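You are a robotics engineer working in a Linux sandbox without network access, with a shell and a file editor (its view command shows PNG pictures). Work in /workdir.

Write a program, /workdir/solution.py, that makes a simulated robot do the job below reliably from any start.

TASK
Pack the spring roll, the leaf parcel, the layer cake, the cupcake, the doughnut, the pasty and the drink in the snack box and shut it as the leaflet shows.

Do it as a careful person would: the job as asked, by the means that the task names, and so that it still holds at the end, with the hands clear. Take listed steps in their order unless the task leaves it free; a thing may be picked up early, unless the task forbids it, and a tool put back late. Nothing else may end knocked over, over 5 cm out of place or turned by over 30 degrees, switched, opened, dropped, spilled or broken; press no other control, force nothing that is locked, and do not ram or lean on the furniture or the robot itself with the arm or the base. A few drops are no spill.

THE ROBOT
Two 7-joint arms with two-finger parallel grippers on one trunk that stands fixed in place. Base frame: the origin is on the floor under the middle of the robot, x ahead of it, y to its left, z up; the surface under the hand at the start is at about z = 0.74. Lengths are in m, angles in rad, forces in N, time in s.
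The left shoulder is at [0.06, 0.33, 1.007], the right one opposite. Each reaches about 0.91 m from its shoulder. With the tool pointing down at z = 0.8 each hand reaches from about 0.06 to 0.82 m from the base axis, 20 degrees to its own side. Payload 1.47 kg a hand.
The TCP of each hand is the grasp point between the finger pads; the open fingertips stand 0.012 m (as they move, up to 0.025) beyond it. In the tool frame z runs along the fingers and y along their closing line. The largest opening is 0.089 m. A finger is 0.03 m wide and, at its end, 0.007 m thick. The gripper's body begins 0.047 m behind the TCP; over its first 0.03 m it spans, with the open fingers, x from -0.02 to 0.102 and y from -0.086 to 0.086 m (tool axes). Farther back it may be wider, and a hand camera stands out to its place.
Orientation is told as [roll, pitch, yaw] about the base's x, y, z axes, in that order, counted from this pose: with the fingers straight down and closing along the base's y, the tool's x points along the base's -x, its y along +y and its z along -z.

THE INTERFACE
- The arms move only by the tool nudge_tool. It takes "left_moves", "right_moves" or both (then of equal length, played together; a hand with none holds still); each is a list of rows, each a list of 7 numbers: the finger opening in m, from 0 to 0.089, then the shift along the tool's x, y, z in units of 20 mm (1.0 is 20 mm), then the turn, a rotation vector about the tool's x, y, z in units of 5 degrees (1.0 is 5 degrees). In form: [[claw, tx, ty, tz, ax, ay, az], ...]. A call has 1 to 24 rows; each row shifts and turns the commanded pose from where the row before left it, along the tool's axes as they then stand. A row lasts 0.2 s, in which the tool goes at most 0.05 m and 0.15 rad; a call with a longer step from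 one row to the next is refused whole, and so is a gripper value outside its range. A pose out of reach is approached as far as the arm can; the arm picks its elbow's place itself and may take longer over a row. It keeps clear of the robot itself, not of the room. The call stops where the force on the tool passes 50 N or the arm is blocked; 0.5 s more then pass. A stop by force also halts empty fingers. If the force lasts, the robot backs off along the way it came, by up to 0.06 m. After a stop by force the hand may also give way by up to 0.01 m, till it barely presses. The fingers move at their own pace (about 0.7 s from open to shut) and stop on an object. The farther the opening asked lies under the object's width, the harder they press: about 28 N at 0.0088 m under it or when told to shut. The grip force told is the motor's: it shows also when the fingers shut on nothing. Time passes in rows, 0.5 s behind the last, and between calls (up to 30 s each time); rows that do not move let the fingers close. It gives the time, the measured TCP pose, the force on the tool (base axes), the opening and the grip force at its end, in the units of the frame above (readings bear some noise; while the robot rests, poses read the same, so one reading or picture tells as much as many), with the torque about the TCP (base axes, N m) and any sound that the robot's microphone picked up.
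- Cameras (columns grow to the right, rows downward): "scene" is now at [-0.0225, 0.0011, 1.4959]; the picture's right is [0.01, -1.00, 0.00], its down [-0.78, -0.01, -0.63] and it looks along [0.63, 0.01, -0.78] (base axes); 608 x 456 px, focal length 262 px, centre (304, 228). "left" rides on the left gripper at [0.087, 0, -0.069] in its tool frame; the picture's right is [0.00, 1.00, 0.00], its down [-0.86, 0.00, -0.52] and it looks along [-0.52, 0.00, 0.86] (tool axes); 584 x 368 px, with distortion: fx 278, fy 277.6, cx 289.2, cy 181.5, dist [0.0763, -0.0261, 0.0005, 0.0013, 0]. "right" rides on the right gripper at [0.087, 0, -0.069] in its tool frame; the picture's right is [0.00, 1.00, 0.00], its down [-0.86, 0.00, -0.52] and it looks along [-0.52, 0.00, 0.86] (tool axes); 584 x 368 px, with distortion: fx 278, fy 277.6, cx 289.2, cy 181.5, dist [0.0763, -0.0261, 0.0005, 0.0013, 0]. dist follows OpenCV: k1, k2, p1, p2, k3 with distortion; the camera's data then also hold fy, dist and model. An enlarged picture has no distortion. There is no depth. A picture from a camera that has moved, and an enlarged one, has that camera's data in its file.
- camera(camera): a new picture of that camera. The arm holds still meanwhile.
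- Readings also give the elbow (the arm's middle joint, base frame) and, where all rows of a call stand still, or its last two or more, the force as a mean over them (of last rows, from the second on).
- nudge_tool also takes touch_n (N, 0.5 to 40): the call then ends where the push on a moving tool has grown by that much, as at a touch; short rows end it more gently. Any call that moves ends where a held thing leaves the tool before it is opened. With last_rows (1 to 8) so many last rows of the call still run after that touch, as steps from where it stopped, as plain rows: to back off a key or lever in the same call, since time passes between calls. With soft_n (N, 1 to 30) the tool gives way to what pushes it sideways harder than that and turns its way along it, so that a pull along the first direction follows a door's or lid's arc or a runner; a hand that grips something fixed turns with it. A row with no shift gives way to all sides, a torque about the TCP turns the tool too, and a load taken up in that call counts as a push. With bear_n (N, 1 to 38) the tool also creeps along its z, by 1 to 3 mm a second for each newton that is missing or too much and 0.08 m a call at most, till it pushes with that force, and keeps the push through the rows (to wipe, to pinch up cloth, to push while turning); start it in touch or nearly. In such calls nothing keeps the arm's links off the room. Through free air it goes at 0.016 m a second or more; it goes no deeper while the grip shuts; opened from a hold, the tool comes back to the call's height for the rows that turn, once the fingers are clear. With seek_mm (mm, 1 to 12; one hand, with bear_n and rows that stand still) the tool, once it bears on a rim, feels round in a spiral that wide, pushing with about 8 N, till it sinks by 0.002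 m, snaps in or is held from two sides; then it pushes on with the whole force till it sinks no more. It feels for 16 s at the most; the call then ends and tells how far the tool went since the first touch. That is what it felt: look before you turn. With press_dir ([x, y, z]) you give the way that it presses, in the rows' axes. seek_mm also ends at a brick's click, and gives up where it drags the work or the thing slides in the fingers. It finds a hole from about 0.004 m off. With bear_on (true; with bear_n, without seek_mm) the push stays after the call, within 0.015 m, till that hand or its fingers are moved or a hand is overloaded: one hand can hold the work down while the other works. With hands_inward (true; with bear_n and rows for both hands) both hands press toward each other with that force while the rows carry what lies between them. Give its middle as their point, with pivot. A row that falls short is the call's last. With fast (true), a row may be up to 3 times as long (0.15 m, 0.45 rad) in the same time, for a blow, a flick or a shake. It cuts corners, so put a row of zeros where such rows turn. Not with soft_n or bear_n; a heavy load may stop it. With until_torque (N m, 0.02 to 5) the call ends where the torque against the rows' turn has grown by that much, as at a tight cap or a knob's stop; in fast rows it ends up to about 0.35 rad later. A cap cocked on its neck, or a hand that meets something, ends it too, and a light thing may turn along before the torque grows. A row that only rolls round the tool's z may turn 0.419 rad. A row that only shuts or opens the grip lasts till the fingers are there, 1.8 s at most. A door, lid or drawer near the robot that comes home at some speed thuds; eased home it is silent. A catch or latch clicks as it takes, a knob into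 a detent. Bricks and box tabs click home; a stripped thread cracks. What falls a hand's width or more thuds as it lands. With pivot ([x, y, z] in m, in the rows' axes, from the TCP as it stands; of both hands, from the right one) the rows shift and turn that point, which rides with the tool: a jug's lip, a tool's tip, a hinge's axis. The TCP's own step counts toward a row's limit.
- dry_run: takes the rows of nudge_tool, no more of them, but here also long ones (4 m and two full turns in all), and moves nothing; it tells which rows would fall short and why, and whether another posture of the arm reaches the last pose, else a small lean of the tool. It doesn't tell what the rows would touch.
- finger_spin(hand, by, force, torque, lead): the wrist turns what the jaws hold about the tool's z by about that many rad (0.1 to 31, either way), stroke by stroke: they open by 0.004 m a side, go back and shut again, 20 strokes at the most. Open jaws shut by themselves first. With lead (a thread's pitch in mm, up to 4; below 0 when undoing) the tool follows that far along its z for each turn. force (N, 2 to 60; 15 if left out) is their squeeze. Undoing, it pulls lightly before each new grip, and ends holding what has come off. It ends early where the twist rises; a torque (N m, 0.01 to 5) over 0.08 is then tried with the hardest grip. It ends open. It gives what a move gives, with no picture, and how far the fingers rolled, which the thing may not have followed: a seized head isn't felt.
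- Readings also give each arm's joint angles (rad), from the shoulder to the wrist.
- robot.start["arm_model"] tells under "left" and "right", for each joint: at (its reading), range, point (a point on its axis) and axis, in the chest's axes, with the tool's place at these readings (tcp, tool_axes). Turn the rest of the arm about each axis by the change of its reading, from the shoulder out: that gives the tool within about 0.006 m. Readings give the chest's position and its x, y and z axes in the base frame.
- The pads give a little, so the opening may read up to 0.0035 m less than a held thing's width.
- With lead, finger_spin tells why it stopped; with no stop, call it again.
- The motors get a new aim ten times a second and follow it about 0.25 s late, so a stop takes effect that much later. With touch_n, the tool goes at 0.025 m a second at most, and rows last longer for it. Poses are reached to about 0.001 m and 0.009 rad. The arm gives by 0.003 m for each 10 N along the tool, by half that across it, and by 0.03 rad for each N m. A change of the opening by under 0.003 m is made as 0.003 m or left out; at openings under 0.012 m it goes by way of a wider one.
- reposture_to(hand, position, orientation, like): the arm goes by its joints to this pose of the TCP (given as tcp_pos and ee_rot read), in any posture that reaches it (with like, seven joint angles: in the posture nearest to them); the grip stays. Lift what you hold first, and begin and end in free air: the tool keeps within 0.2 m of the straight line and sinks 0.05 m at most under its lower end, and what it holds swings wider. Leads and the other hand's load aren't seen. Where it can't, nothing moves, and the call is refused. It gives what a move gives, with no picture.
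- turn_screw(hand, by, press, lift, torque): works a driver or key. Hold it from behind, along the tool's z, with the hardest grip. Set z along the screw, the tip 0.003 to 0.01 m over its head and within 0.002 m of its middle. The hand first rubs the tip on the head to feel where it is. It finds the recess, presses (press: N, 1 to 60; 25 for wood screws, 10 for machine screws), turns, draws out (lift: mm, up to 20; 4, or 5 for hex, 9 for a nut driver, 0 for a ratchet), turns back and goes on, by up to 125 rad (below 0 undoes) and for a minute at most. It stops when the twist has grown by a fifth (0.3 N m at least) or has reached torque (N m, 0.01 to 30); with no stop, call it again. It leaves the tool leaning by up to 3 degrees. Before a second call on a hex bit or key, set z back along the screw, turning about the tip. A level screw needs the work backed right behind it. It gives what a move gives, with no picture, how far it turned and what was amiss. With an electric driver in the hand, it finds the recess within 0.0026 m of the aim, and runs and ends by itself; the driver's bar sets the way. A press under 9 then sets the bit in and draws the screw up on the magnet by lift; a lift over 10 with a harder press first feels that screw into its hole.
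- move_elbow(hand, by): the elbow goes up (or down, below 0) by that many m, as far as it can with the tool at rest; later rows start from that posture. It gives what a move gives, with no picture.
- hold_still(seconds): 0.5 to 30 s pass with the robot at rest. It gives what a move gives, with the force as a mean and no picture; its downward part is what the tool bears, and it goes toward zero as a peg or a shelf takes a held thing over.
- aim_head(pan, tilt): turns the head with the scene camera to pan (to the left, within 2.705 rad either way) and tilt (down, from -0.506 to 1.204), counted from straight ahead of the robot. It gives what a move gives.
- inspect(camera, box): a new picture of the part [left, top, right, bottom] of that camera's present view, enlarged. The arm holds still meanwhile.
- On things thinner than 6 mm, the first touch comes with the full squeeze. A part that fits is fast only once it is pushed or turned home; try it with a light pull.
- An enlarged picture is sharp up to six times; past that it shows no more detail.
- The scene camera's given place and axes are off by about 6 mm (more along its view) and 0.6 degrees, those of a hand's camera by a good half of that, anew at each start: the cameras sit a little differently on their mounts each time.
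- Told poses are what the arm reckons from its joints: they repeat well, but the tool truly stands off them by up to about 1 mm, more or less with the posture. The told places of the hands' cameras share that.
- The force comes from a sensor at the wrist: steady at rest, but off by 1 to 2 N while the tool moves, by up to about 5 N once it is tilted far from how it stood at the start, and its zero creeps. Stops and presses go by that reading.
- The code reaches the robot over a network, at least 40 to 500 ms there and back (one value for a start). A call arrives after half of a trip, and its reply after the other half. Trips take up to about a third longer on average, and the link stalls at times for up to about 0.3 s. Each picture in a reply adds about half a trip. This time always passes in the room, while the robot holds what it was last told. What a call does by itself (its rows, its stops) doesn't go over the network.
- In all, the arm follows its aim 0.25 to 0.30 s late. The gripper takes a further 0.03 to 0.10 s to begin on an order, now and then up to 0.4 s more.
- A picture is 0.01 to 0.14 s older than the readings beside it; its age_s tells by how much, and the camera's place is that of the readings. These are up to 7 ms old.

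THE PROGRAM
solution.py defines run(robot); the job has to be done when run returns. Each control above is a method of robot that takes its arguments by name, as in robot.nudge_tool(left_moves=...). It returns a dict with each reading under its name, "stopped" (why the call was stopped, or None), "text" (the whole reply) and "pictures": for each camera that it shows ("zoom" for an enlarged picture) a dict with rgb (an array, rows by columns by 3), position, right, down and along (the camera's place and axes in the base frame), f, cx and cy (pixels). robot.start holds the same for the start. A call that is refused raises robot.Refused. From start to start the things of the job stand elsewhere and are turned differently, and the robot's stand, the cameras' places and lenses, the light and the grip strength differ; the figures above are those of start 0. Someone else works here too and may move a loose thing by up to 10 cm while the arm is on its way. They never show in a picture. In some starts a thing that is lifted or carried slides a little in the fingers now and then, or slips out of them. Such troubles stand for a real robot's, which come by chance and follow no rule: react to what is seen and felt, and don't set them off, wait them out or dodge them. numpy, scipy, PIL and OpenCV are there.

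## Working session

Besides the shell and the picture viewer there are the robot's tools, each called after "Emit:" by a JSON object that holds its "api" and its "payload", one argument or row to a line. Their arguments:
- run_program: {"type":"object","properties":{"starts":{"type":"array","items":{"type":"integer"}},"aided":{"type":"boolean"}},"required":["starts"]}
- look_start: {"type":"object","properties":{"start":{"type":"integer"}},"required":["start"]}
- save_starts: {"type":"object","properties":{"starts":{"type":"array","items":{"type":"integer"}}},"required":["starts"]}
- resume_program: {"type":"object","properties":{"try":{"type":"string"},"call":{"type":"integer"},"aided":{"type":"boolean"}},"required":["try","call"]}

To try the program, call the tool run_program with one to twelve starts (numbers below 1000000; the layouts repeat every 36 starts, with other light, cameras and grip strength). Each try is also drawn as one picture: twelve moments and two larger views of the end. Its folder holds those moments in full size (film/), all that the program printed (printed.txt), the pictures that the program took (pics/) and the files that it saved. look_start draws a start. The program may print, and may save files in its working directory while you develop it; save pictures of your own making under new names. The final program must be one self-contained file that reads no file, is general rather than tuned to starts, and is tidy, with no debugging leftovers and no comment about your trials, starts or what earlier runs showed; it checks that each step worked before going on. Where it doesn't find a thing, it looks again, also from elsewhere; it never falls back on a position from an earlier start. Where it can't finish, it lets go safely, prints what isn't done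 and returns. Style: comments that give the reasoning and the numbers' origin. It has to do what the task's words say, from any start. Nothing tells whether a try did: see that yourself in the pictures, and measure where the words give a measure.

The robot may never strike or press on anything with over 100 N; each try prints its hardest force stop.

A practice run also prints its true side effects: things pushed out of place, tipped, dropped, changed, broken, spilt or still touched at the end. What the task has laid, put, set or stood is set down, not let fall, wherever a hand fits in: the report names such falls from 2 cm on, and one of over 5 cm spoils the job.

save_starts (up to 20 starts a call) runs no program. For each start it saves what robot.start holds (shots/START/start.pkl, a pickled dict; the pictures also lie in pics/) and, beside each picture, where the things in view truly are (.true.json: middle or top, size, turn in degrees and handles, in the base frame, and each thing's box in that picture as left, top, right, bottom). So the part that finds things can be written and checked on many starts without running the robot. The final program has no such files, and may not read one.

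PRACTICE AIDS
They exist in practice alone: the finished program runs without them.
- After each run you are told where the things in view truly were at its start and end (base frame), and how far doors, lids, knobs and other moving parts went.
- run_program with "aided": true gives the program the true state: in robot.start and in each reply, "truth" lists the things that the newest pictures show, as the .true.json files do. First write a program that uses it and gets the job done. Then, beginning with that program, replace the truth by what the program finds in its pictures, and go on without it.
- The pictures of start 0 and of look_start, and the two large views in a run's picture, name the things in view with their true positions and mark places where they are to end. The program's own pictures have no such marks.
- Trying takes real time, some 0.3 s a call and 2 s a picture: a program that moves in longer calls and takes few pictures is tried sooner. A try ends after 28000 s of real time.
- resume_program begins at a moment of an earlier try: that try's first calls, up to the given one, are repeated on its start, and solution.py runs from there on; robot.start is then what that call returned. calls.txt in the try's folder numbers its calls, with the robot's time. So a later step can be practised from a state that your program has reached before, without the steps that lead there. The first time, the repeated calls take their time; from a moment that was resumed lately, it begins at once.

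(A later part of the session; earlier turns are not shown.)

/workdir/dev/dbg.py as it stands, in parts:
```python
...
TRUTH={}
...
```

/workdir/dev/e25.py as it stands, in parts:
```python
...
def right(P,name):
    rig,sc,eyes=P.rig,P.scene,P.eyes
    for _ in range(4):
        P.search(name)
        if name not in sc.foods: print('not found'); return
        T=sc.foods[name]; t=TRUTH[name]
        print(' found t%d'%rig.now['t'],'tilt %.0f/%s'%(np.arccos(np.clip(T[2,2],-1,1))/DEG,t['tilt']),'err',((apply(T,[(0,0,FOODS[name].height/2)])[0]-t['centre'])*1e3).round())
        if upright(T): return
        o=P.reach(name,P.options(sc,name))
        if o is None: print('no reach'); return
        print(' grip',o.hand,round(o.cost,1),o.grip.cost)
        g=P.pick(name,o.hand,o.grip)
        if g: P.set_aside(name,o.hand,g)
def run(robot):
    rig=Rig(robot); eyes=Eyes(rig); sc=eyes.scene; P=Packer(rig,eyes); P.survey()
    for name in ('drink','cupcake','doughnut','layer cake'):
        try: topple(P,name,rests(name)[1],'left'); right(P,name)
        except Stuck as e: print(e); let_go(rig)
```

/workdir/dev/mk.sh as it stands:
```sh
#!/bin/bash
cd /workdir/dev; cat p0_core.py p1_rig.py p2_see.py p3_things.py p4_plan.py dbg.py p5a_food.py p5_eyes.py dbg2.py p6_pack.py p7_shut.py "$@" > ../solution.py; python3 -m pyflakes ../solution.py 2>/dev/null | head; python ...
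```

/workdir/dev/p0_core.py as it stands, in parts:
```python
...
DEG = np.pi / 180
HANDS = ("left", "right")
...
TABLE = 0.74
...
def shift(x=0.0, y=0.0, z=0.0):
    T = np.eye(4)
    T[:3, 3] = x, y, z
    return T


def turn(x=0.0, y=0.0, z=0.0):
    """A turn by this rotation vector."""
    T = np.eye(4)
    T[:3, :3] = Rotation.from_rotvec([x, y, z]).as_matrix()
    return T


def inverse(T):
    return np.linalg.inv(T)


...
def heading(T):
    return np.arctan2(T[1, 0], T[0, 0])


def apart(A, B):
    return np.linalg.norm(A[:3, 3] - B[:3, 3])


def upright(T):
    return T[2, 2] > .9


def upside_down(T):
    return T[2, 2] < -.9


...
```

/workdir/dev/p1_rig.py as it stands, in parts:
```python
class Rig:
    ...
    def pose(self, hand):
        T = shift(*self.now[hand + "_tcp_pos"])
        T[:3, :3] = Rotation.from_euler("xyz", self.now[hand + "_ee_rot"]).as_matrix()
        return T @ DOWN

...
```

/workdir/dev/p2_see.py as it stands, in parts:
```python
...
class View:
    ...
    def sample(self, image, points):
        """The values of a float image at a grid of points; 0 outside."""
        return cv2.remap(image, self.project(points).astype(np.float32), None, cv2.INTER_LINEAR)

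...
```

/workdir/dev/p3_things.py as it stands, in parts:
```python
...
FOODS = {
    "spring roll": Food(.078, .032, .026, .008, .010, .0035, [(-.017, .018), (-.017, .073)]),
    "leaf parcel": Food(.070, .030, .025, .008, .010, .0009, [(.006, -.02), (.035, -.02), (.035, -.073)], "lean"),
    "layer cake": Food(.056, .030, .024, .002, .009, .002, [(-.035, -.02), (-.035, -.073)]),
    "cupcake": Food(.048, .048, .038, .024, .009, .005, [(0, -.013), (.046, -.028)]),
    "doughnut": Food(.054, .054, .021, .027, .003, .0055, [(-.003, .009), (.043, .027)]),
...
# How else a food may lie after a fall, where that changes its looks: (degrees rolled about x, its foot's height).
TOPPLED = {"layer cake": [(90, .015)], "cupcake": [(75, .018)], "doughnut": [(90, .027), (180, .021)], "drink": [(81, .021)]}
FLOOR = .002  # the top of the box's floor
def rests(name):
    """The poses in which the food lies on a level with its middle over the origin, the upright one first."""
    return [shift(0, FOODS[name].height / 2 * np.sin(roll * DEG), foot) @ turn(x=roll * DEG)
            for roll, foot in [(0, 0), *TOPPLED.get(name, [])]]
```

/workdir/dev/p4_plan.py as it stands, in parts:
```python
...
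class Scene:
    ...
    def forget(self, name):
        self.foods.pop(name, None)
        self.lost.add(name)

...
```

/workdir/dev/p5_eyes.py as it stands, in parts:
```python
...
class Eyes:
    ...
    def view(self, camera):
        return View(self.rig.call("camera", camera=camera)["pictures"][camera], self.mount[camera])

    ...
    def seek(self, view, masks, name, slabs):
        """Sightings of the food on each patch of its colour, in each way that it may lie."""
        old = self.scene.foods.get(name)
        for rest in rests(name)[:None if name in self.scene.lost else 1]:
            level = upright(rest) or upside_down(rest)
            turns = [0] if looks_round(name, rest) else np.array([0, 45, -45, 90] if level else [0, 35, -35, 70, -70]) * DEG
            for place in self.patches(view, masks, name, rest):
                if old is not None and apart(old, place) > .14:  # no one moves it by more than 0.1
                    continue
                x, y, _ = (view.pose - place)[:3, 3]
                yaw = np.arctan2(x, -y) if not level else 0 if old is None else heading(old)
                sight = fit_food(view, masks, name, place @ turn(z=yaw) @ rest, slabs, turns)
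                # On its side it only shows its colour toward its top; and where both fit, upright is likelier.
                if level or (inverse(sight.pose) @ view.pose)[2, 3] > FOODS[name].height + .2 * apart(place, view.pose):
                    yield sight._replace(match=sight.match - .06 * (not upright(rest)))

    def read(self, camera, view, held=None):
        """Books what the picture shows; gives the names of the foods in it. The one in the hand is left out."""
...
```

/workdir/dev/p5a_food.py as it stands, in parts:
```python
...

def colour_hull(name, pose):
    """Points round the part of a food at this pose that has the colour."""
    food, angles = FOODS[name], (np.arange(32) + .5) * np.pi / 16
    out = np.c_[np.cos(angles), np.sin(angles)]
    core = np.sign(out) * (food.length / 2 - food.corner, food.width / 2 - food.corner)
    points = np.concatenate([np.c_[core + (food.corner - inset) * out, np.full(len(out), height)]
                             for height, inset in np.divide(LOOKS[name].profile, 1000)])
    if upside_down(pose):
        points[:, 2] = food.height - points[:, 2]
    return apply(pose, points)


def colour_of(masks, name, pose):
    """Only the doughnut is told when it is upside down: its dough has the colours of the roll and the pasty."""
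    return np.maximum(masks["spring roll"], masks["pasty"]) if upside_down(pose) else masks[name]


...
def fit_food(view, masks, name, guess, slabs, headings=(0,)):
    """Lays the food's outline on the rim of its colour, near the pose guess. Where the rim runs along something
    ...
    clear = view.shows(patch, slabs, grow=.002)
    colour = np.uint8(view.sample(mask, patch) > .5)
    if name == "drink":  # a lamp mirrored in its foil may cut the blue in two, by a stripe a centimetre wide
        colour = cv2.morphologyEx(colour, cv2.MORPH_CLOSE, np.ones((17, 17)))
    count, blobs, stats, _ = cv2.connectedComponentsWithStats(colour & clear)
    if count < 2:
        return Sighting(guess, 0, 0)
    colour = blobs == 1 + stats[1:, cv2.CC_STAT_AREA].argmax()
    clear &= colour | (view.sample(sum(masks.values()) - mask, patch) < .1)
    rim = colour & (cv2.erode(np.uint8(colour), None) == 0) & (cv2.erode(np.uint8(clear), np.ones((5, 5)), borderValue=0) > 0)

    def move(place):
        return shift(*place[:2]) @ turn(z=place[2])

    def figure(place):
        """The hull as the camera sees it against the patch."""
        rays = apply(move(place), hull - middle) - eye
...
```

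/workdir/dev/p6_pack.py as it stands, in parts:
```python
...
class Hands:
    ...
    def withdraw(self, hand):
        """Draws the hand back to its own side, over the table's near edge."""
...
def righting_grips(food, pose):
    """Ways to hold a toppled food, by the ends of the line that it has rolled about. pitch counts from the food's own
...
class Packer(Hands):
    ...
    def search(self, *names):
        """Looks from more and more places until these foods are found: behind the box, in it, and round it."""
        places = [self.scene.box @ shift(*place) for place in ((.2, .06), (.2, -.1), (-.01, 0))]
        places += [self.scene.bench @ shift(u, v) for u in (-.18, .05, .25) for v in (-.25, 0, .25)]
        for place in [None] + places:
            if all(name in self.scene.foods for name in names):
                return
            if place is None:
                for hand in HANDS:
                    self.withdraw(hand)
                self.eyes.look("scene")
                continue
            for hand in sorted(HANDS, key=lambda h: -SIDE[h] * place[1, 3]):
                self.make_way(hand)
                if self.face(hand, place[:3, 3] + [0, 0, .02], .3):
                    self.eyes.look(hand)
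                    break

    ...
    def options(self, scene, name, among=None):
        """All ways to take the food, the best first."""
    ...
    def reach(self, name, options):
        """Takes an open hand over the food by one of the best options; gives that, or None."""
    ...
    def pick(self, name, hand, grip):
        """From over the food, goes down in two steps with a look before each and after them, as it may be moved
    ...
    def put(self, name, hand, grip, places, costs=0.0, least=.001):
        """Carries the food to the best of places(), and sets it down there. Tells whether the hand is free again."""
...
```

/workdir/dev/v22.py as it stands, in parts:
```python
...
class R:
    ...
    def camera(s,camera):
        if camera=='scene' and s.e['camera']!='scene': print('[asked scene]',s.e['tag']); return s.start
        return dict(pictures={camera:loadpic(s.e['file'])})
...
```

View /workdir/pics/a.png

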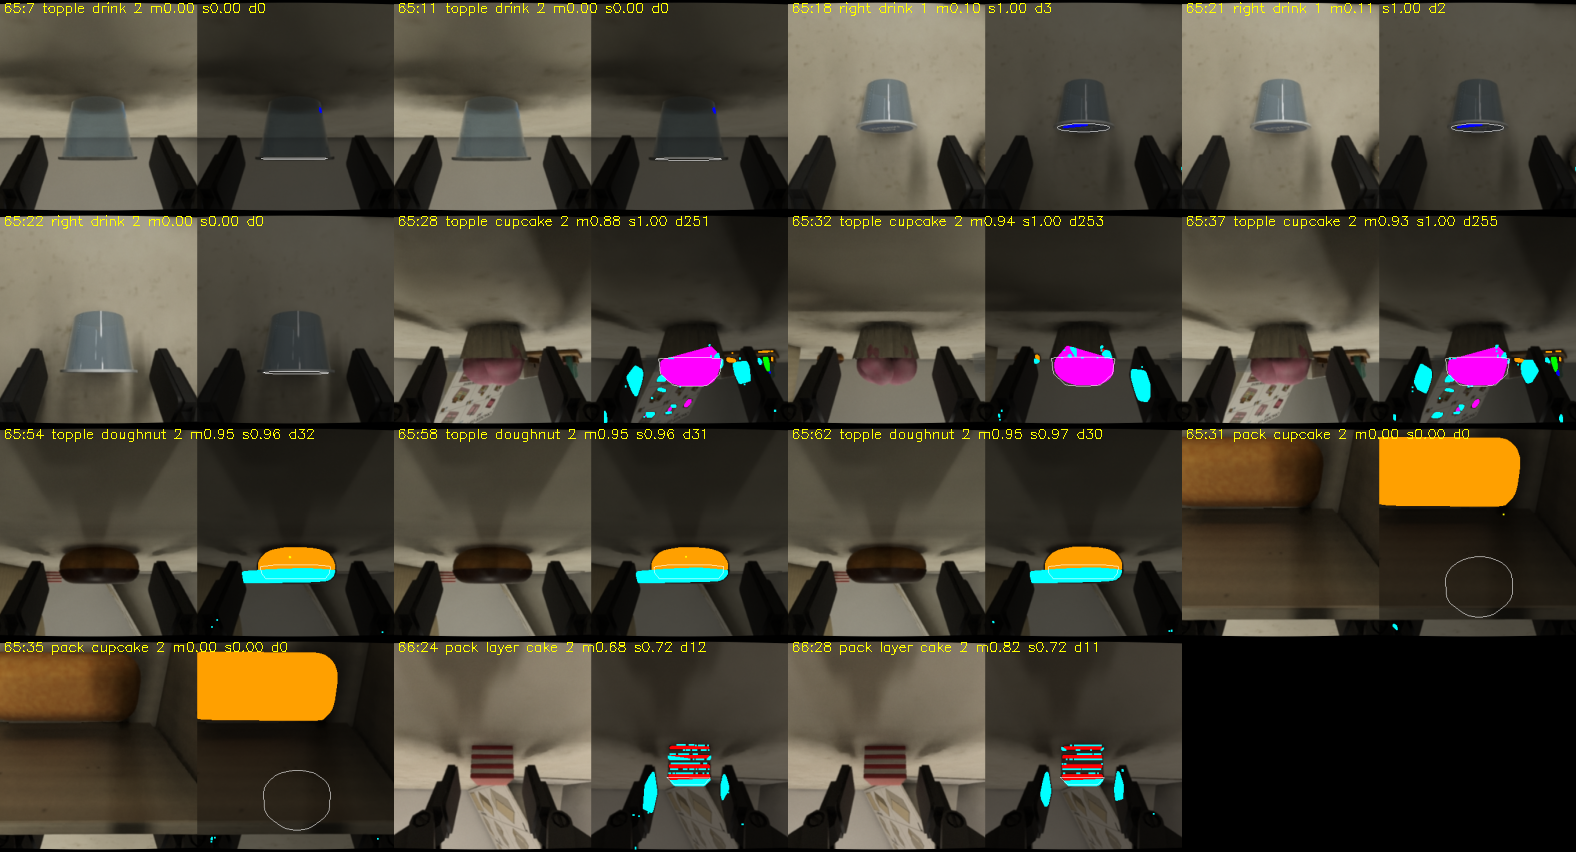

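```bash
cd /workdir/dev; python3 - <<'E'
def sub(f,a,b,n=1):
    s=open(f).read(); assert s.count(a)==n,(f,a,s.count(a)); open(f,'w').write(s.replace(a,b))
sub('p5a_food.py','''def colour_hull(''','''def shows_dough(name, pose):
    """A toppled doughnut is told by its underside, which has the colours of the roll and the pasty."""
    return name == "doughnut" and not upright(pose)


def colour_hull(''')
sub('p5a_food.py','''    if upside_down(pose):
        points''','''    if shows_dough(name, pose):
        points''')
sub('p5a_food.py','''    """Only the doughnut is told when it is upside down: its dough has the colours of the roll and the pasty."""
    return np.maximum(masks["spring roll"], masks["pasty"]) if upside_down(pose) else masks[name]''','''    return np.maximum(masks["spring roll"], masks["pasty"]) if shows_dough(name, pose) else masks[name]''')
sub('p5a_food.py','''view.sample(sum(masks.values()) - mask, patch) < .1''','''view.sample(np.max(list(masks.values()), 0) - mask, patch) < .1''') if 0 else None
sub('p5_eyes.py','''                x, y, _ = (view.pose - place)[:3, 3]
                yaw = np.arctan2(x, -y) if not level else 0 if old is None else heading(old)
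                sight = fit_food(view, masks, name, place @ turn(z=yaw) @ rest, slabs, turns)
                # On its side it only shows its colour toward its top; and where both fit, upright is likelier.
                if level or (inverse(sight.pose) @ view.pose)[2, 3] > FOODS[name].height + .2 * apart(place, view.pose):
                    yield sight._replace(match=sight.match - .06 * (not upright(rest)))
''','''                # On its side, its coloured end has to face the camera. Where both ways fit, upright is likelier.
                facing = (view.pose - place)[:3, 3] / apart(view.pose, place) * (-1 if shows_dough(name, rest) else 1)
                yaw = np.arctan2(facing[0], -facing[1]) if not level else 0 if old is None else heading(old)
                sight = fit_food(view, masks, name, place @ turn(z=yaw) @ rest, slabs, turns)
                if level or facing @ sight.pose[:3, 2] > .3:
                    yield sight._replace(match=sight.match - .03 * (not upright(rest)))
''')
sub('p3_things.py','(81, .021)','(79, .02)')
sub('p6_pack.py','''        """Looks from more and more places until these foods are found: behind the box, in it, and round it."""''','''        """Looks from more and more places until these foods are found: behind the box, in it, and round it;
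        then from the far side of each, for one that has toppled away from the robot."""''')
sub('p6_pack.py','''        for place in [None] + places:
''','''        for yaws, place in product((range(-90, 91, 30), range(120, 241, 30)), [None] + places):
''')
sub('p6_pack.py','''[0, 0, .02], .3):''','''[0, 0, .02], .3, yaws):''')
E
sed -i "s/for name in ('drink','cupcake','doughnut','layer cake'):/for name in ('cupcake','doughnut','doughnut2','layer cake'):/; s/try: topple(P,name,rests(name)\[1\],'left'); right(P,name)/try: two=name[-1]=='2'; name=name.rstrip('2'); topple(P,name,rests(name)[1],'left'); two and flip(P,name); right(P,name)/" e25.py
cat >> e25.py <<'E'
def flip(P,name):
    rig,sc,eyes=P.rig,P.scene,P.eyes; food=FOODS[name]
    for _ in range(3):
        P.search(name); G=[g for g in righting_grips(food,sc.foods[name]) if g.cost>4.5]
        o=P.reach(name,P.options(sc,name,list(product(HANDS,G))))
        if o is None: print('no reach'); return
        g=P.pick(name,o.hand,o.grip)
        if g: break
    s=shift(*sc.foods[name][:2,3],TABLE); pl=[s@turn(z=y*DEG)@rests(name)[2] for y in range(0,360,30)]
    print('flip',P.put(name,o.hand,g,lambda:pl,least=-.008),TRUTH[name]['tilt']); sc.forget(name); P.withdraw(o.hand)
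E
sed -i "s/        if upright(T): return/        if upright(T) and t['tilt']<20: return/" e25.py
./mk.sh e25.py
```

```text
(no output)
```

Emit:
{"api": "run_program", "payload": {
  "starts": [64],
  "aided": true
}}

```text
start 64: the program crashed; ended at 338 s after 227 calls; force stops 0; side effects: none; picture: runs/058_start64/film.png
truly, at the start (base frame, m): snack box inside top [0.609, -0.14, 0.742], turned -90.0 degrees; leaf parcel middle [0.702, -0.351, 0.752], turned -98.0 degrees; layer cake middle [0.547, -0.329, 0.752], turned 147.0 degrees; cupcake middle [0.615, 0.198, 0.759], turned 88.0 degrees; doughnut middle [0.547, 0.079, 0.751], turned -170.0 degrees; pasty middle [0.767, -0.025, 0.75], turned -150.0 degrees; drink middle [0.809, 0.064, 0.76], turned -126.0 degrees; snack box middle [0.605, -0.14, 0.741], turned -90.0 degrees; snack box tuck flap middle [0.679, -0.14, 0.988], turned to 0.0 degrees (shut 90.0, open 0.0); snack box front wall middle [0.532, -0.14, 0.776], turned to 90.0 degrees (shut 90.0, open 0.0); snack box right wall top middle [0.605, -0.244, 0.811], turned to 90.0 degrees (shut 90.0, open 0.0); snack box right lid wing middle [0.679, -0.264, 0.886], turned to 0.0 degrees (shut 90.0, open 0.0); snack box lid middle [0.679, -0.14, 0.883], turned to 0.0 degrees (shut 90.0, open 0.0); snack box right inner wall middle [0.605, -0.241, 0.776], turned to 90.0 degrees (shut 90.0, open 0.0); snack box right outer wall middle [0.605, -0.246, 0.776], turned to 89.6 degrees (shut 90.0, open 0.0); snack box left lid wing middle [0.679, -0.015, 0.886], turned to 0.0 degrees (shut 90.0, open 0.0)
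truly, at the end (base frame, m): snack box inside top [0.609, -0.14, 0.742], turned -90.0 degrees; leaf parcel middle [0.702, -0.351, 0.752], turned -98.0 degrees; layer cake middle [0.547, -0.329, 0.752], turned 147.0 degrees; cupcake middle [0.42, 0.101, 0.759], turned 64.0 degrees; doughnut middle [0.32, 0.1, 0.751], turned -26.0 degrees; drink middle [0.809, 0.064, 0.76], turned -126.0 degrees; snack box middle [0.605, -0.14, 0.741], turned -90.0 degrees; short teal divider middle [0.535, 0.355, 0.768], turned -90.0 degrees; snack box left wall top middle [0.605, -0.036, 0.811], turned to 90.0 degrees (shut 90.0, open 0.0); snack box left outer wall middle [0.605, -0.034, 0.776], turned to 89.6 degrees (shut 90.0, open 0.0); snack box left inner wall middle [0.605, -0.039, 0.776], turned to 90.0 degrees (shut 90.0, open 0.0); long white divider middle [0.575, 0.355, 0.768], turned -90.0 degrees; divider rack middle [0.575, 0.355, 0.75], turned -90.0 degrees; snack box front wall middle [0.532, -0.14, 0.776], turned to 90.0 degrees (shut 90.0, open 0.0); long white divider middle [0.615, 0.355, 0.768], turned -90.0 degrees; snack box left lid wing middle [0.679, -0.015, 0.886], turned to 0.0 degrees (shut 90.0, open 0.0)
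truly, parts that move: snack box tuck flap turns from 90 (shut) to 0 (open) degrees: 0 at the start, 0 to 0 on the way, 0 at the end; snack box front wall turns from 90 (shut) to 0 (open) degrees: 90 at the start, 90 to 90 on the way, 90 at the end; snack box right wall top turns from 90 (shut) to 0 (open) degrees: 90 at the start, 90 to 90 on the way, 90 at the end; snack box right lid wing turns from 90 (shut) to 0 (open) degrees: 0 at the start, 0 to 0 on the way, 0 at the end; snack box lid turns from 90 (shut) to 0 (open) degrees: 0 at the start, 0 to 0 on the way, 0 at the end; snack box right inner wall turns from 90 (shut) to 0 (open) degrees: 90 at the start, 90 to 90 on the way, 90 at the end; snack box right outer wall turns from 90 (shut) to 0 (open) degrees: 89.6 at the start, 89.6 to 89.6 on the way, 89.6 at the end; snack box left lid wing turns from 90 (shut) to 0 (open) degrees: 0 at the start, 0 to 0 on the way, 0 at the end
leaflet [ 0.215 -0.381] -0.0 0.34
   moved at stage 2 True 0.009
put True
cupcake {'name': 'cupcake', 'centre': [0.4, 0.009, 0.763], 'size': [0.048, 0.048, 0.038], 'yaw': 100.0, 'tilt': 76, 'foot_top_z': [0.726, 0.799]} booked [0.384 0.004 0.758]
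   !! refused reposture_to it found no way there; nothing moved
   !! refused reposture_to it found no way there; nothing moved
   !! refused reposture_to it found no way there; nothing moved
 found t161 tilt 75/76 err [ 0.  2. -0.]
 grip left 2.4 0.5
   sag 0.006 over -0.005
 found t199 tilt 0/0 err [-2.  1.  0.]
   moved at stage 2 True 0.008
   !! refused reposture_to it found no way there; nothing moved
put True
doughnut {'name': 'doughnut', 'centre': [0.4, -0.07, 0.766], 'size': [0.054, 0.054, 0.021], 'yaw': -30.0, 'tilt': 90, 'foot_top_z': [0.729, 0.804]} booked [ 0.394 -0.077  0.767]
 found t267 tilt 90/90 err [1. 1. 1.]
 grip left 2.5 0.5
   sag 0.006 over -0.003
 found t305 tilt 0/0 err [ 2.  2. -1.]
   moved at stage 1 True 0.012
   moved at stage 2 True 0.026
   moved at stage 1 True 0.013
Traceback (most recent call last):
  File "solution.py", line 1797, in run
    try: two=name[-1]=='2'; name=name.rstrip('2'); topple(P,name,rests(name)[1],'left'); two and flip(P,name); right(P,name)
                                                   ~~~~~~^^^^^^^^^^^^^^^^^^^^^^^^^^^^^^
  File "solution.py", line 1777, in topple
    pl=[s@turn(z=y*DEG)@rest@turn(z=np.pi/2-g.yaw) for y in range(0,360,30)]
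                                            ^^^^^
AttributeError: 'NoneType' object has no attribute 'yaw'
```

```bash
cd /workdir/dev; ls -la; wc -l p*.py; cat mk.sh mkfinal.sh
```

```text
total 8836
drwxr-xr-x 3 agent agent    4096 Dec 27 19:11 .
drwxr-xr-x 7 agent agent    4096 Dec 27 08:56 ..
-rwxr-xr-x 1 agent agent     365 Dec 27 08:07 all.sh
-rwxr-xr-x 1 agent agent     378 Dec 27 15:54 all2.sh
drwxr-xr-x 2 agent agent    4096 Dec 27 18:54 bak1
-rw-r--r-- 1 agent agent    1666 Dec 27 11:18 data.py
-rw-r--r-- 1 agent agent    4148 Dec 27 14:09 dbg.py
-rw-r--r-- 1 agent agent     888 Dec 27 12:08 dbg2.py
-rw-r--r-- 1 agent agent      26 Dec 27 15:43 e0.py
-rw-r--r-- 1 agent agent    1190 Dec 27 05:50 e1.py
-rw-r--r-- 1 agent agent    2193 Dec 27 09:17 e10.py
-rw-r--r-- 1 agent agent     560 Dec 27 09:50 e11.py
-rw-r--r-- 1 agent agent     431 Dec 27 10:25 e12.py
-rw-r--r-- 1 agent agent     954 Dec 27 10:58 e13.py
-rw-r--r-- 1 agent agent     431 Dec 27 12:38 e14.py
-rw-r--r-- 1 agent agent     451 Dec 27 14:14 e15.py
-rw-r--r-- 1 agent agent     764 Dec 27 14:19 e16.py
-rw-r--r-- 1 agent agent     672 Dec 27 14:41 e17.py
-rw-r--r-- 1 agent agent     897 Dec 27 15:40 e18.py
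-rw-r--r-- 1 agent agent    1382 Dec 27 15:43 e19.py
-rw-r--r-- 1 agent agent    2160 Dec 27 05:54 e2.py
-rw-r--r-- 1 agent agent    1535 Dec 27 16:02 e20.py
-rw-r--r-- 1 agent agent    1300 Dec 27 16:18 e21.py
-rw-r--r-- 1 agent agent      94 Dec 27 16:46 e22.py
-rw-r--r-- 1 agent agent     223 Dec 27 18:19 e23.py
-rw-r--r-- 1 agent agent    1854 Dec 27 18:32 e24.py
-rw-r--r-- 1 agent agent    2650 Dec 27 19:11 e25.py
-rw-r--r-- 1 agent agent    2184 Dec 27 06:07 e3.py
-rw-r--r-- 1 agent agent     796 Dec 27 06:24 e4.py
-rw-r--r-- 1 agent agent    2533 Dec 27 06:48 e5.py
-rw-r--r-- 1 agent agent    1683 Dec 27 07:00 e6.py
-rw-r--r-- 1 agent agent     288 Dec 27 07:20 e7.py
-rw-r--r-- 1 agent agent    1239 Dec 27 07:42 e8.py
-rw-r--r-- 1 agent agent     766 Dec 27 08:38 e9.py
-rw-r--r-- 1 agent agent    3688 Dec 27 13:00 fake.py
-rw-r--r-- 1 agent agent    1494 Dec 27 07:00 geo.py
-rw-r--r-- 1 agent agent    1942 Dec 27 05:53 kin0.py
-rw-r--r-- 1 agent agent  135391 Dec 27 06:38 l0.pkl
-rw-r--r-- 1 agent agent  152639 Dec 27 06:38 l1.pkl
-rw-r--r-- 1 agent agent    5530 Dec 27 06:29 lay.py
-rw-r--r-- 1 agent agent    5882 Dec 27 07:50 leaflets.pkl
-rw-r--r-- 1 agent agent    3308 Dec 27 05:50 lib0.py
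-rw-r--r-- 1 agent agent    7340 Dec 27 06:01 lib1.py
-rwxr-xr-x 1 agent agent     297 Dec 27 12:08 mk.sh
-rwxr-xr-x 1 agent agent     503 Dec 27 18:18 mkfinal.sh
-rw-r--r-- 1 agent agent  100579 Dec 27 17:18 o0.pkl
-rw-r--r-- 1 agent agent  112416 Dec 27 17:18 o1.pkl
-rw-r--r-- 1 agent agent    3203 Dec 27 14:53 o1.txt
-rw-r--r-- 1 agent agent    3179 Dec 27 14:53 o2.txt
-rw-r--r-- 1 agent agent   26666 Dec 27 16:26 old2_p6.py
-rw-r--r-- 1 agent agent    9289 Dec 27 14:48 old2_p7.py
-rw-r--r-- 1 agent agent    4286 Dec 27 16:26 old_p3.py
-rw-r--r-- 1 agent agent   21796 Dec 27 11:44 old_p6.py
-rw-r--r-- 1 agent agent    5459 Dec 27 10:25 old_p7.py
-rw-r--r-- 1 agent agent    7509 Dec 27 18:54 p0_core.py
-rw-r--r-- 1 agent agent    4826 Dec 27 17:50 p1_rig.py
-rw-r--r-- 1 agent agent    5833 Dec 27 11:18 p2_see.py
-rw-r--r-- 1 agent agent    5000 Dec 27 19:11 p3_things.py
-rw-r--r-- 1 agent agent    9962 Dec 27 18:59 p4_plan.py
-rw-r--r-- 1 agent agent    9909 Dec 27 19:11 p5_eyes.py
-rw-r--r-- 1 agent agent    3037 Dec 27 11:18 p5_eyes_aided.py
-rw-r--r-- 1 agent agent    6953 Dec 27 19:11 p5a_food.py
-rw-r--r-- 1 agent agent   32187 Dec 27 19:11 p6_pack.py
-rw-r--r-- 1 agent agent    1113 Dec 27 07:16 p6a_grasps.py
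-rw-r--r-- 1 agent agent    9668 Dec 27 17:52 p7_shut.py
-rw-r--r-- 1 agent agent     670 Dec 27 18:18 p_doc.py
-rw-r--r-- 1 agent agent     415 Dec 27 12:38 res.py
-rw-r--r-- 1 agent agent 2466450 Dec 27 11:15 rims.pkl
-rw-r--r-- 1 agent agent  444788 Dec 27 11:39 rows.pkl
-rw-r--r-- 1 agent agent 4980492 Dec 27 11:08 samples.pkl
-rw-r--r-- 1 agent agent    1808 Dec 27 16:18 st.py
-rw-r--r-- 1 agent agent     605 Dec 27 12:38 state.py
-rw-r--r-- 1 agent agent     957 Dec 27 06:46 t1.py
-rw-r--r-- 1 agent agent     639 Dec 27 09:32 t10.py
-rw-r--r-- 1 agent agent     735 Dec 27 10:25 t11.py
-rw-r--r-- 1 agent agent    1265 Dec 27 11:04 t12.py
-rw-r--r-- 1 agent agent     467 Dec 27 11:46 t13.py
-rw-r--r-- 1 agent agent    1078 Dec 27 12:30 t14.py
-rw-r--r-- 1 agent agent     802 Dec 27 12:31 t15.py
-rw-r--r-- 1 agent agent    1029 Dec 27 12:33 t16.py
-rw-r--r-- 1 agent agent    1156 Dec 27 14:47 t17.py
-rw-r--r-- 1 agent agent    1528 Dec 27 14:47 t18.py
-rw-r--r-- 1 agent agent    1260 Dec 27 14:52 t19.py
-rw-r--r-- 1 agent agent     913 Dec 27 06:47 t2.py
-rw-r--r-- 1 agent agent    1123 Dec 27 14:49 t20.py
-rw-r--r-- 1 agent agent    1145 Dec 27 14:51 t21.py
-rw-r--r-- 1 agent agent     867 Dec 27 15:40 t22.py
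-rw-r--r-- 1 agent agent    1414 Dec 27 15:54 t23.py
-rw-r--r-- 1 agent agent     735 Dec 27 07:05 t3.py
-rw-r--r-- 1 agent agent     609 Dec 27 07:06 t4.py
-rw-r--r-- 1 agent agent    1398 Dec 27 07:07 t5.py
-rw-r--r-- 1 agent agent    1887 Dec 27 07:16 t6.py
-rw-r--r-- 1 agent agent    1292 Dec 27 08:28 t7.py
-rw-r--r-- 1 agent agent     648 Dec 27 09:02 t8.py
-rw-r--r-- 1 agent agent     949 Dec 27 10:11 t9.py
-rw-r--r-- 1 agent agent    1143 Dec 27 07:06 util.py
-rw-r--r-- 1 agent agent     994 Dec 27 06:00 v1.py
-rw-r--r-- 1 agent agent    1694 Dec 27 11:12 v10.py
-rw-r--r-- 1 agent agent     697 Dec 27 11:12 v11.py
-rw-r--r-- 1 agent agent    1766 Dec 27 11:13 v12.py
-rw-r--r-- 1 agent agent    1495 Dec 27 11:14 v13.py
-rw-r--r-- 1 agent agent     787 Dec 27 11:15 v14.py
-rw-r--r-- 1 agent agent    1691 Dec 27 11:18 v15.py
-rw-r--r-- 1 agent agent     585 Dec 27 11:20 v16.py
-rw-r--r-- 1 agent agent     188 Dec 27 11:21 v17.py
-rw-r--r-- 1 agent agent    1417 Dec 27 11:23 v18.py
-rw-r--r-- 1 agent agent     381 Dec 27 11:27 v19.py
-rw-r--r-- 1 agent agent     964 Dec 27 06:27 v2.py
-rw-r--r-- 1 agent agent     740 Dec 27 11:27 v20.py
-rw-r--r-- 1 agent agent    1645 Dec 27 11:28 v21.py
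-rw-r--r-- 1 agent agent    2921 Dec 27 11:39 v22.py
-rw-r--r-- 1 agent agent     424 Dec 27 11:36 v23.py
-rw-r--r-- 1 agent agent    1802 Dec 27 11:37 v24.py
-rw-r--r-- 1 agent agent    1127 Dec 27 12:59 v25.py
-rw-r--r-- 1 agent agent    1411 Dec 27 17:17 v26.py
-rw-r--r-- 1 agent agent     894 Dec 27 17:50 v27.py
-rw-r--r-- 1 agent agent    1108 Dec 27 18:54 v28.py
-rw-r--r-- 1 agent agent    1426 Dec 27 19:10 v29.py
-rw-r--r-- 1 agent agent     690 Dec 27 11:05 v3.py
-rw-r--r-- 1 agent agent     991 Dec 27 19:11 v30.py
-rw-r--r-- 1 agent agent    2698 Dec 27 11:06 v4.py
-rw-r--r-- 1 agent agent    1096 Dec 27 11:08 v5.py
-rw-r--r-- 1 agent agent    1521 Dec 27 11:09 v6.py
-rw-r--r-- 1 agent agent     611 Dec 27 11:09 v7.py
-rw-r--r-- 1 agent agent    2529 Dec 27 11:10 v8.py
-rw-r--r-- 1 agent agent    1338 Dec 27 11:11 v9.py
  173 p0_core.py
   97 p1_rig.py
  109 p2_see.py
   80 p3_things.py
  198 p4_plan.py
  168 p5_eyes.py
   57 p5_eyes_aided.py
  123 p5a_food.py
  551 p6_pack.py
   19 p6a_grasps.py
  195 p7_shut.py
    8 p_doc.py
 1778 total
#!/bin/bash
cd /workdir/dev; cat p0_core.py p1_rig.py p2_see.py p3_things.py p4_plan.py dbg.py p5a_food.py p5_eyes.py dbg2.py p6_pack.py p7_shut.py "$@" > ../solution.py; python3 -m pyflakes ../solution.py 2>/dev/null | head; python3 -c "import ast;ast.parse(open('/workdir/solution.py').read())"
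#!/bin/bash
cd /workdir/dev; cat p_doc.py p0_core.py p1_rig.py p2_see.py p3_things.py p4_plan.py p5a_food.py p5_eyes.py p6_pack.py p7_shut.py | grep -v '#D$' | python3 -c "
import sys,re
s=sys.stdin.read(); s=re.sub(r'\n{4,}','\n\n\n',s); open('/workdir/solution.py','w').write(s)"
python3 -m pyflakes ../solution.py 2>/dev/null| head; python3 -c "import ast;ast.parse(open('/workdir/solution.py').read())"; wc -l ../solution.py; grep -n "print(" ../solution.py; awk 'length>130' ../solution.py | wc -l
```

```bash
cd /workdir/dev; cat p_doc.py p0_core.py p1_rig.py
```

```text
"""Packs seven snacks in a card box, and shuts it as its leaflet shows: wings and tuck flap inside the walls.

The box and the leaflet are found by their edges, the foods by their colours; every picture that is taken corrects
the scene, so a thing that someone moves is followed. Each food is held with 1 to 3 N (it dents from 7), set down in
the middle of the box, where the gripper fits, and pushed from there to its place. Where the open lid stands in the
way of a food, the box is slid aside and later back. Then both hands fold the wings in, and one holds the box while
the other tucks the flap and lowers the lid. Lengths are in m, angles in rad, forces in N.
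"""
from collections import namedtuple
from copy import copy
from itertools import chain, islice, product

import cv2
import numpy as np
from scipy.optimize import least_squares
from scipy.spatial.transform import Rotation

DEG = np.pi / 180
HANDS = ("left", "right")
SIDE = {"left": 1, "right": -1}
OTHER = {"left": "right", "right": "left"}
TABLE = 0.74
FINGER_STEP = .0032  # just over the least change of the opening that the gripper makes


# ---------------------------------------------------------------- poses (4 x 4 matrices, stackable)

def shift(x=0.0, y=0.0, z=0.0):
    T = np.eye(4)
    T[:3, 3] = x, y, z
    return T


def turn(x=0.0, y=0.0, z=0.0):
    """A turn by this rotation vector."""
    T = np.eye(4)
    T[:3, :3] = Rotation.from_rotvec([x, y, z]).as_matrix()
    return T


def inverse(T):
    return np.linalg.inv(T)


def apply(T, points):
    return np.asarray(points) @ np.swapaxes(T[..., :3, :3], -1, -2) + T[..., None, :3, 3]


def rotvec(T):
    return Rotation.from_matrix(T[..., :3, :3]).as_rotvec()


def blend(A, B, s):
    """The pose at share s of the straight way from A to B."""
    T = A @ turn(*s * rotvec(inverse(A) @ B))
    T[:3, 3] = A[:3, 3] + s * (B[:3, 3] - A[:3, 3])
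    return T


def heading(T):
    return np.arctan2(T[1, 0], T[0, 0])


def apart(A, B):
    return np.linalg.norm(A[:3, 3] - B[:3, 3])


def upright(T):
    return T[2, 2] > .9


def upside_down(T):
    return T[2, 2] < -.9


def wrap(angle, period=2 * np.pi):
    return (angle + period / 2) % period - period / 2


DOWN = np.diag([-1.0, 1.0, -1.0, 1.0])  # fingers down, closing along y, camera toward the robot
CAMERA = shift(.087, 0, -.0693) @ turn(y=-np.arcsin(.5165)) @ turn(z=90 * DEG)  # in tool axes, as the task gives it


# ---------------------------------------------------------------- the robot's shape and joints

def tip_depth(gap):
    """How far the fingertips stand beyond the TCP: the fingers swing on links."""
    return np.interp(gap, [0, .03, .045, .06, .075, .089], [.024, .0248, .0233, .0208, .017, .012])


def hand_balls(gap):
    """Balls (x, y, z, radius; tool axes) that fill the gripper at this opening."""
    h, t = gap / 2, tip_depth(gap)
    a = np.interp(gap, [0, .03, .045, .06, .075, .089], [.85, .585, .45, .305, .155, 0])  # the links' swing
    knuckle = .035 + .053 * np.cos(a) - .021 * np.sin(a), -.091 + .053 * np.sin(a) + .021 * np.cos(a)
    quarter = [(x, h + .0035, t - d, .0035) for x in (.004, .0125) for d in (.0035, .012)]
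    quarter += [(.0125, h + .0035, t - .024, .0035), (.005, h + .007, t - .016, .007), (.009, h + .009, t - .032, .007),
                (.009, h + .011, t - .046, .007), (.008, h + .026, t - .061, .007), (.006, *knuckle, .008),
                (.006, (h + .026 + knuckle[0]) / 2, (t - .061 + knuckle[1]) / 2, .007),
                (.009, .031, -.068, .022), (.009, .031, -.115, .024)]
    balls = [(i * x, j * y, z, r) for x, y, z, r in quarter for i in (1, -1) for j in (1, -1)]
    balls += [(0, 0, -.077, .031), (.094, 0, -.084, .02), (.062, 0, -.11, .016), (-.04, 0, -.103, .025),
              (0, 0, -.16, .045), (0, 0, -.21, .047)]
    return np.array(balls)


class Arm:
    """One arm's joints as robot.start tells them. All methods take stacks of postures."""

    def __init__(self, model, chest, side):
        self.side = side
        self.at = np.array(model["at"])
        self.low, self.high = np.array(model["range"]).T
        self.point = np.array(model["point"]) + chest
        self.axis = np.array(model["axis"]) / np.linalg.norm(model["axis"], axis=1)[:, None]
        self.tool0 = shift(*(np.array(model["tcp"]) + chest))
        self.tool0[:3, :3] = Rotation.from_matrix(np.transpose(model["tool_axes"])).as_matrix()
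        self.twist = np.zeros((7, 4, 4))
        for S, p, a in zip(self.twist, self.point, self.axis):
            S[:3, :3], S[:3, 3] = np.cross(np.eye(3), a), np.cross(p, a)
        # Balls (link, centre, radius) along the upper arm, round the elbow and along the forearm.
        P, A = self.point, self.axis
        along = A[4] * np.sign(A[4] @ (P[4] - P[3]))
        self.balls = [(2, P[1] + s * (P[2] - P[1]), .06) for s in (.5, .8)]
        self.balls += [(3, P[3] + s * A[3], .055) for s in (-.065, 0, .065)]
        self.balls += [(4, P[4] - s * along, .05) for s in (0, .06, .12, .18, .24, .3)]
        self.balls += [(4, P[4] - s * along + b * A[5], .045) for s in (0, .07) for b in (-.05, .05)]
        self.balls += [(5, P[6] - .1 * self.tool0[:3, 2], .052)]

    def links(self, q):
        angle = (q - self.at)[..., None, None]
        T = np.eye(4) + np.sin(angle) * self.twist + (1 - np.cos(angle)) * (self.twist @ self.twist)
        for i in range(1, 7):
            T[..., i, :, :] = T[..., i - 1, :, :] @ T[..., i, :, :]
        return T

    def tool(self, q):
        return self.links(q)[..., 6, :, :] @ self.tool0

    def follow(self, q, goal, steps=4, free=np.ones(7)):
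        """Least joint motion from q to the tool pose goal, as the robot's own rows move.
        Gives the postures and whether each is on its goal and well inside the joints' ranges."""
        q = np.array(np.broadcast_to(q, goal.shape[:-2] + (7,)))
        for step in range(steps + 1):
            L = self.links(q)
            T = L[..., 6, :, :] @ self.tool0
            error = np.concatenate([goal[..., :3, 3] - T[..., :3, 3],
                                    rotvec(goal[..., :3, :3] @ np.swapaxes(T[..., :3, :3], -1, -2))], -1)
            if step == steps:
                break
            A = np.einsum("...kij,kj->...ki", L[..., :3, :3], self.axis)
            P = np.einsum("...kij,kj->...ki", L[..., :3, :3], self.point) + L[..., :3, 3]
            J = np.concatenate([np.cross(A, T[..., None, :3, 3] - P), A], -1) * free[:, None]
            dq = (J @ np.linalg.solve(np.swapaxes(J, -1, -2) @ J + 1e-5 * np.eye(6), error[..., None]))[..., 0]
            q += dq / np.maximum(1, np.abs(dq).max(-1, keepdims=True) / .5)
        return q, np.abs(error).max(-1) < 1e-3

    def sound(self, q):
        """Inside the joints' ranges, and the elbow bent enough that the tool can still go any way."""
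        return (np.minimum(q - self.low, self.high - q).min(-1) > .06) & (q[..., 3] > .72)

    def solve(self, goal, swivel):
        """Elbow-up postures for a stack of tool poses, with the third joint (the elbow's swivel) as given."""
        wrist = goal[:, :3, 3] - .247 * goal[:, :3, 2] - self.point[0]
        q = np.tile([0, .2, 0, 1.9, 0, 1.1, 0], (len(goal), 1))
        q[:, 0], q[:, 2] = np.arctan2(wrist[:, 1], wrist[:, 0]) * self.axis[0, 2], swivel
        free = np.array([1, 1, 0, 1, 1, 1, 1.])
        for _ in range(2):  # the last joint only rolls the tool: set it first, so that the wrist needn't flip
            rest = inverse(self.tool(q)) @ goal
            q[:, 6] += np.arctan2(rest[:, 1, 0] - rest[:, 0, 1], rest[:, 0, 0] + rest[:, 1, 1]) \
                * np.sign(self.axis[6] @ self.tool0[:3, 2])
            q, there = self.follow(q, goal, 6, free)
        q[:, [4, 6]] = wrap(q[:, [4, 6]])
        return q, there & self.sound(q)

    def shape(self, q, hand):
        """Centres and radii of the arm's balls and of hand (balls in tool axes)."""
        L = self.links(q)
        arm = [apply(L[..., link, :, :], [centre]) for link, centre, _ in self.balls]
        centres = np.concatenate(arm + [apply(L[..., 6, :, :] @ self.tool0, hand[:, :3])], -2)
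        return centres, np.r_[[b[2] for b in self.balls], hand[:, 3]]


class Rig:
    """The robot's calls, in terms of poses."""

    def __init__(self, robot):
        self.robot, self.now = robot, robot.start
        chest = np.array(robot.start["chest position"])
        self.arm = {h: Arm(robot.start["arm_model"][h], chest, SIDE[h]) for h in HANDS}
        self.aim = {h: self.pose(h) for h in HANDS}  # rows count from the commanded pose
        self.gap = {h: min(self.now[h + "_width"], .089) for h in HANDS}

    def pose(self, hand):
        T = shift(*self.now[hand + "_tcp_pos"])
        T[:3, :3] = Rotation.from_euler("xyz", self.now[hand + "_ee_rot"]).as_matrix()
        return T @ DOWN

    def joints(self, hand):
        return np.array(self.now[hand + "_joint angles"])

    def call(self, name, **arguments):
        reply = getattr(self.robot, name)(**arguments)
        self.now = {**self.now, **reply}
        return reply

    def arrived(self, reply, goals):
        """Books the commanded poses after a move and tells whether it ran to its end."""
        done = not reply["stopped"] and "out of reach" not in reply["text"]
        for hand, goal in goals.items():
            self.aim[hand] = goal if done else self.pose(hand)
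        return done

    def play(self, ways, **options):
        """ways: for each hand a list of (pose, opening), one a row."""
        for first in range(0, max(map(len, ways.values())), 24):
            moves, goals = {}, {}
            for hand, way in ways.items():
                rows, goals[hand] = [], self.aim[hand]
                for T, gap in way[first:first + 24]:
                    step = inverse(goals[hand]) @ T
                    rows.append([float(v) for v in (gap, *step[:3, 3] / .02, *rotvec(step) / (5 * DEG))])
                    goals[hand], self.gap[hand] = T, gap
                moves[hand + "_moves"] = rows
            if not self.arrived(self.call("nudge_tool", **moves, **options), goals):
                return False
        return True

    def line(self, start, goal, gap, step=.025):
        """Rows of a straight move; step is the way a row (0.2 s)."""
        count = max(np.linalg.norm(goal[:3, 3] - start[:3, 3]) / step,
                    np.linalg.norm(rotvec(inverse(start) @ goal)) / .12, 1)
        return [(blend(start, goal, s), gap) for s in np.linspace(0, 1, int(np.ceil(count)) + 1)[1:]]

    def follow(self, ways, **options):
        """Plays the rows to their end. A light hold flickers, and the call then ends as if the thing were lost:
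        the move goes on from the nearest row, and the next picture tells whether it is."""
        for _ in range(6):
            done = self.play(ways, **options)
            if done or "left the tool" not in self.now["text"]:
                break
            off = [[np.linalg.norm((T - self.aim[hand]) * [.1, .1, .1, 1]) for T, _ in way] for hand, way in ways.items()]
            ways = {hand: way[np.sum(off, 0).argmin():] for hand, way in ways.items()}
        return done

    def glide(self, hand, goal, step=.025, **options):
        return self.follow({hand: self.line(self.aim[hand], goal, self.gap[hand], step)}, **options)

    def fingers(self, **gaps):
        """Sets the openings. A call that tells of a loosened hold ends early, so it is given once more."""
        return any(self.play({h: [(self.aim[h], float(np.clip(gap, 0, .089)))] for h, gap in gaps.items()}) for _ in range(2))

    def grips(self, hand):
        """Whether the fingers press on something. In free air they read 0.3 N at most; single readings jump about."""
        return np.median([self.call("hold_still", seconds=.5)[hand + "_finger_force"] for _ in range(3)]) > .55

    def empty(self, hand):
        """A light hold reads much like none, so the fingers try one step further before they count as empty."""
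        if self.grips(hand):
            return False
        self.fingers(**{hand: self.gap[hand] - FINGER_STEP})
        return not self.grips(hand)

    def bears(self, hand):
        """The upward force on the resting hand."""
        return self.call("hold_still", seconds=.5)[hand + "_force"][2]

    def swing(self, hand, q, goal=None, halvings=2):
        """Goes by the joints to posture q; goal is its exact tool pose. A long way that is refused is halved."""
        goal = self.arm[hand].tool(q) if goal is None else goal
        angles = Rotation.from_matrix((goal @ DOWN)[:3, :3]).as_euler("xyz")
        try:
            reply = self.call("reposture_to", hand=hand, position=goal[:3, 3].tolist(),
                              orientation=angles.tolist(), like=q.tolist())
        except self.robot.Refused:
            return halvings > 0 and self.swing(hand, (self.joints(hand) + q) / 2, None, halvings - 1) \
                and self.swing(hand, q, goal, halvings - 1)
        return self.arrived(reply, {hand: goal})
```

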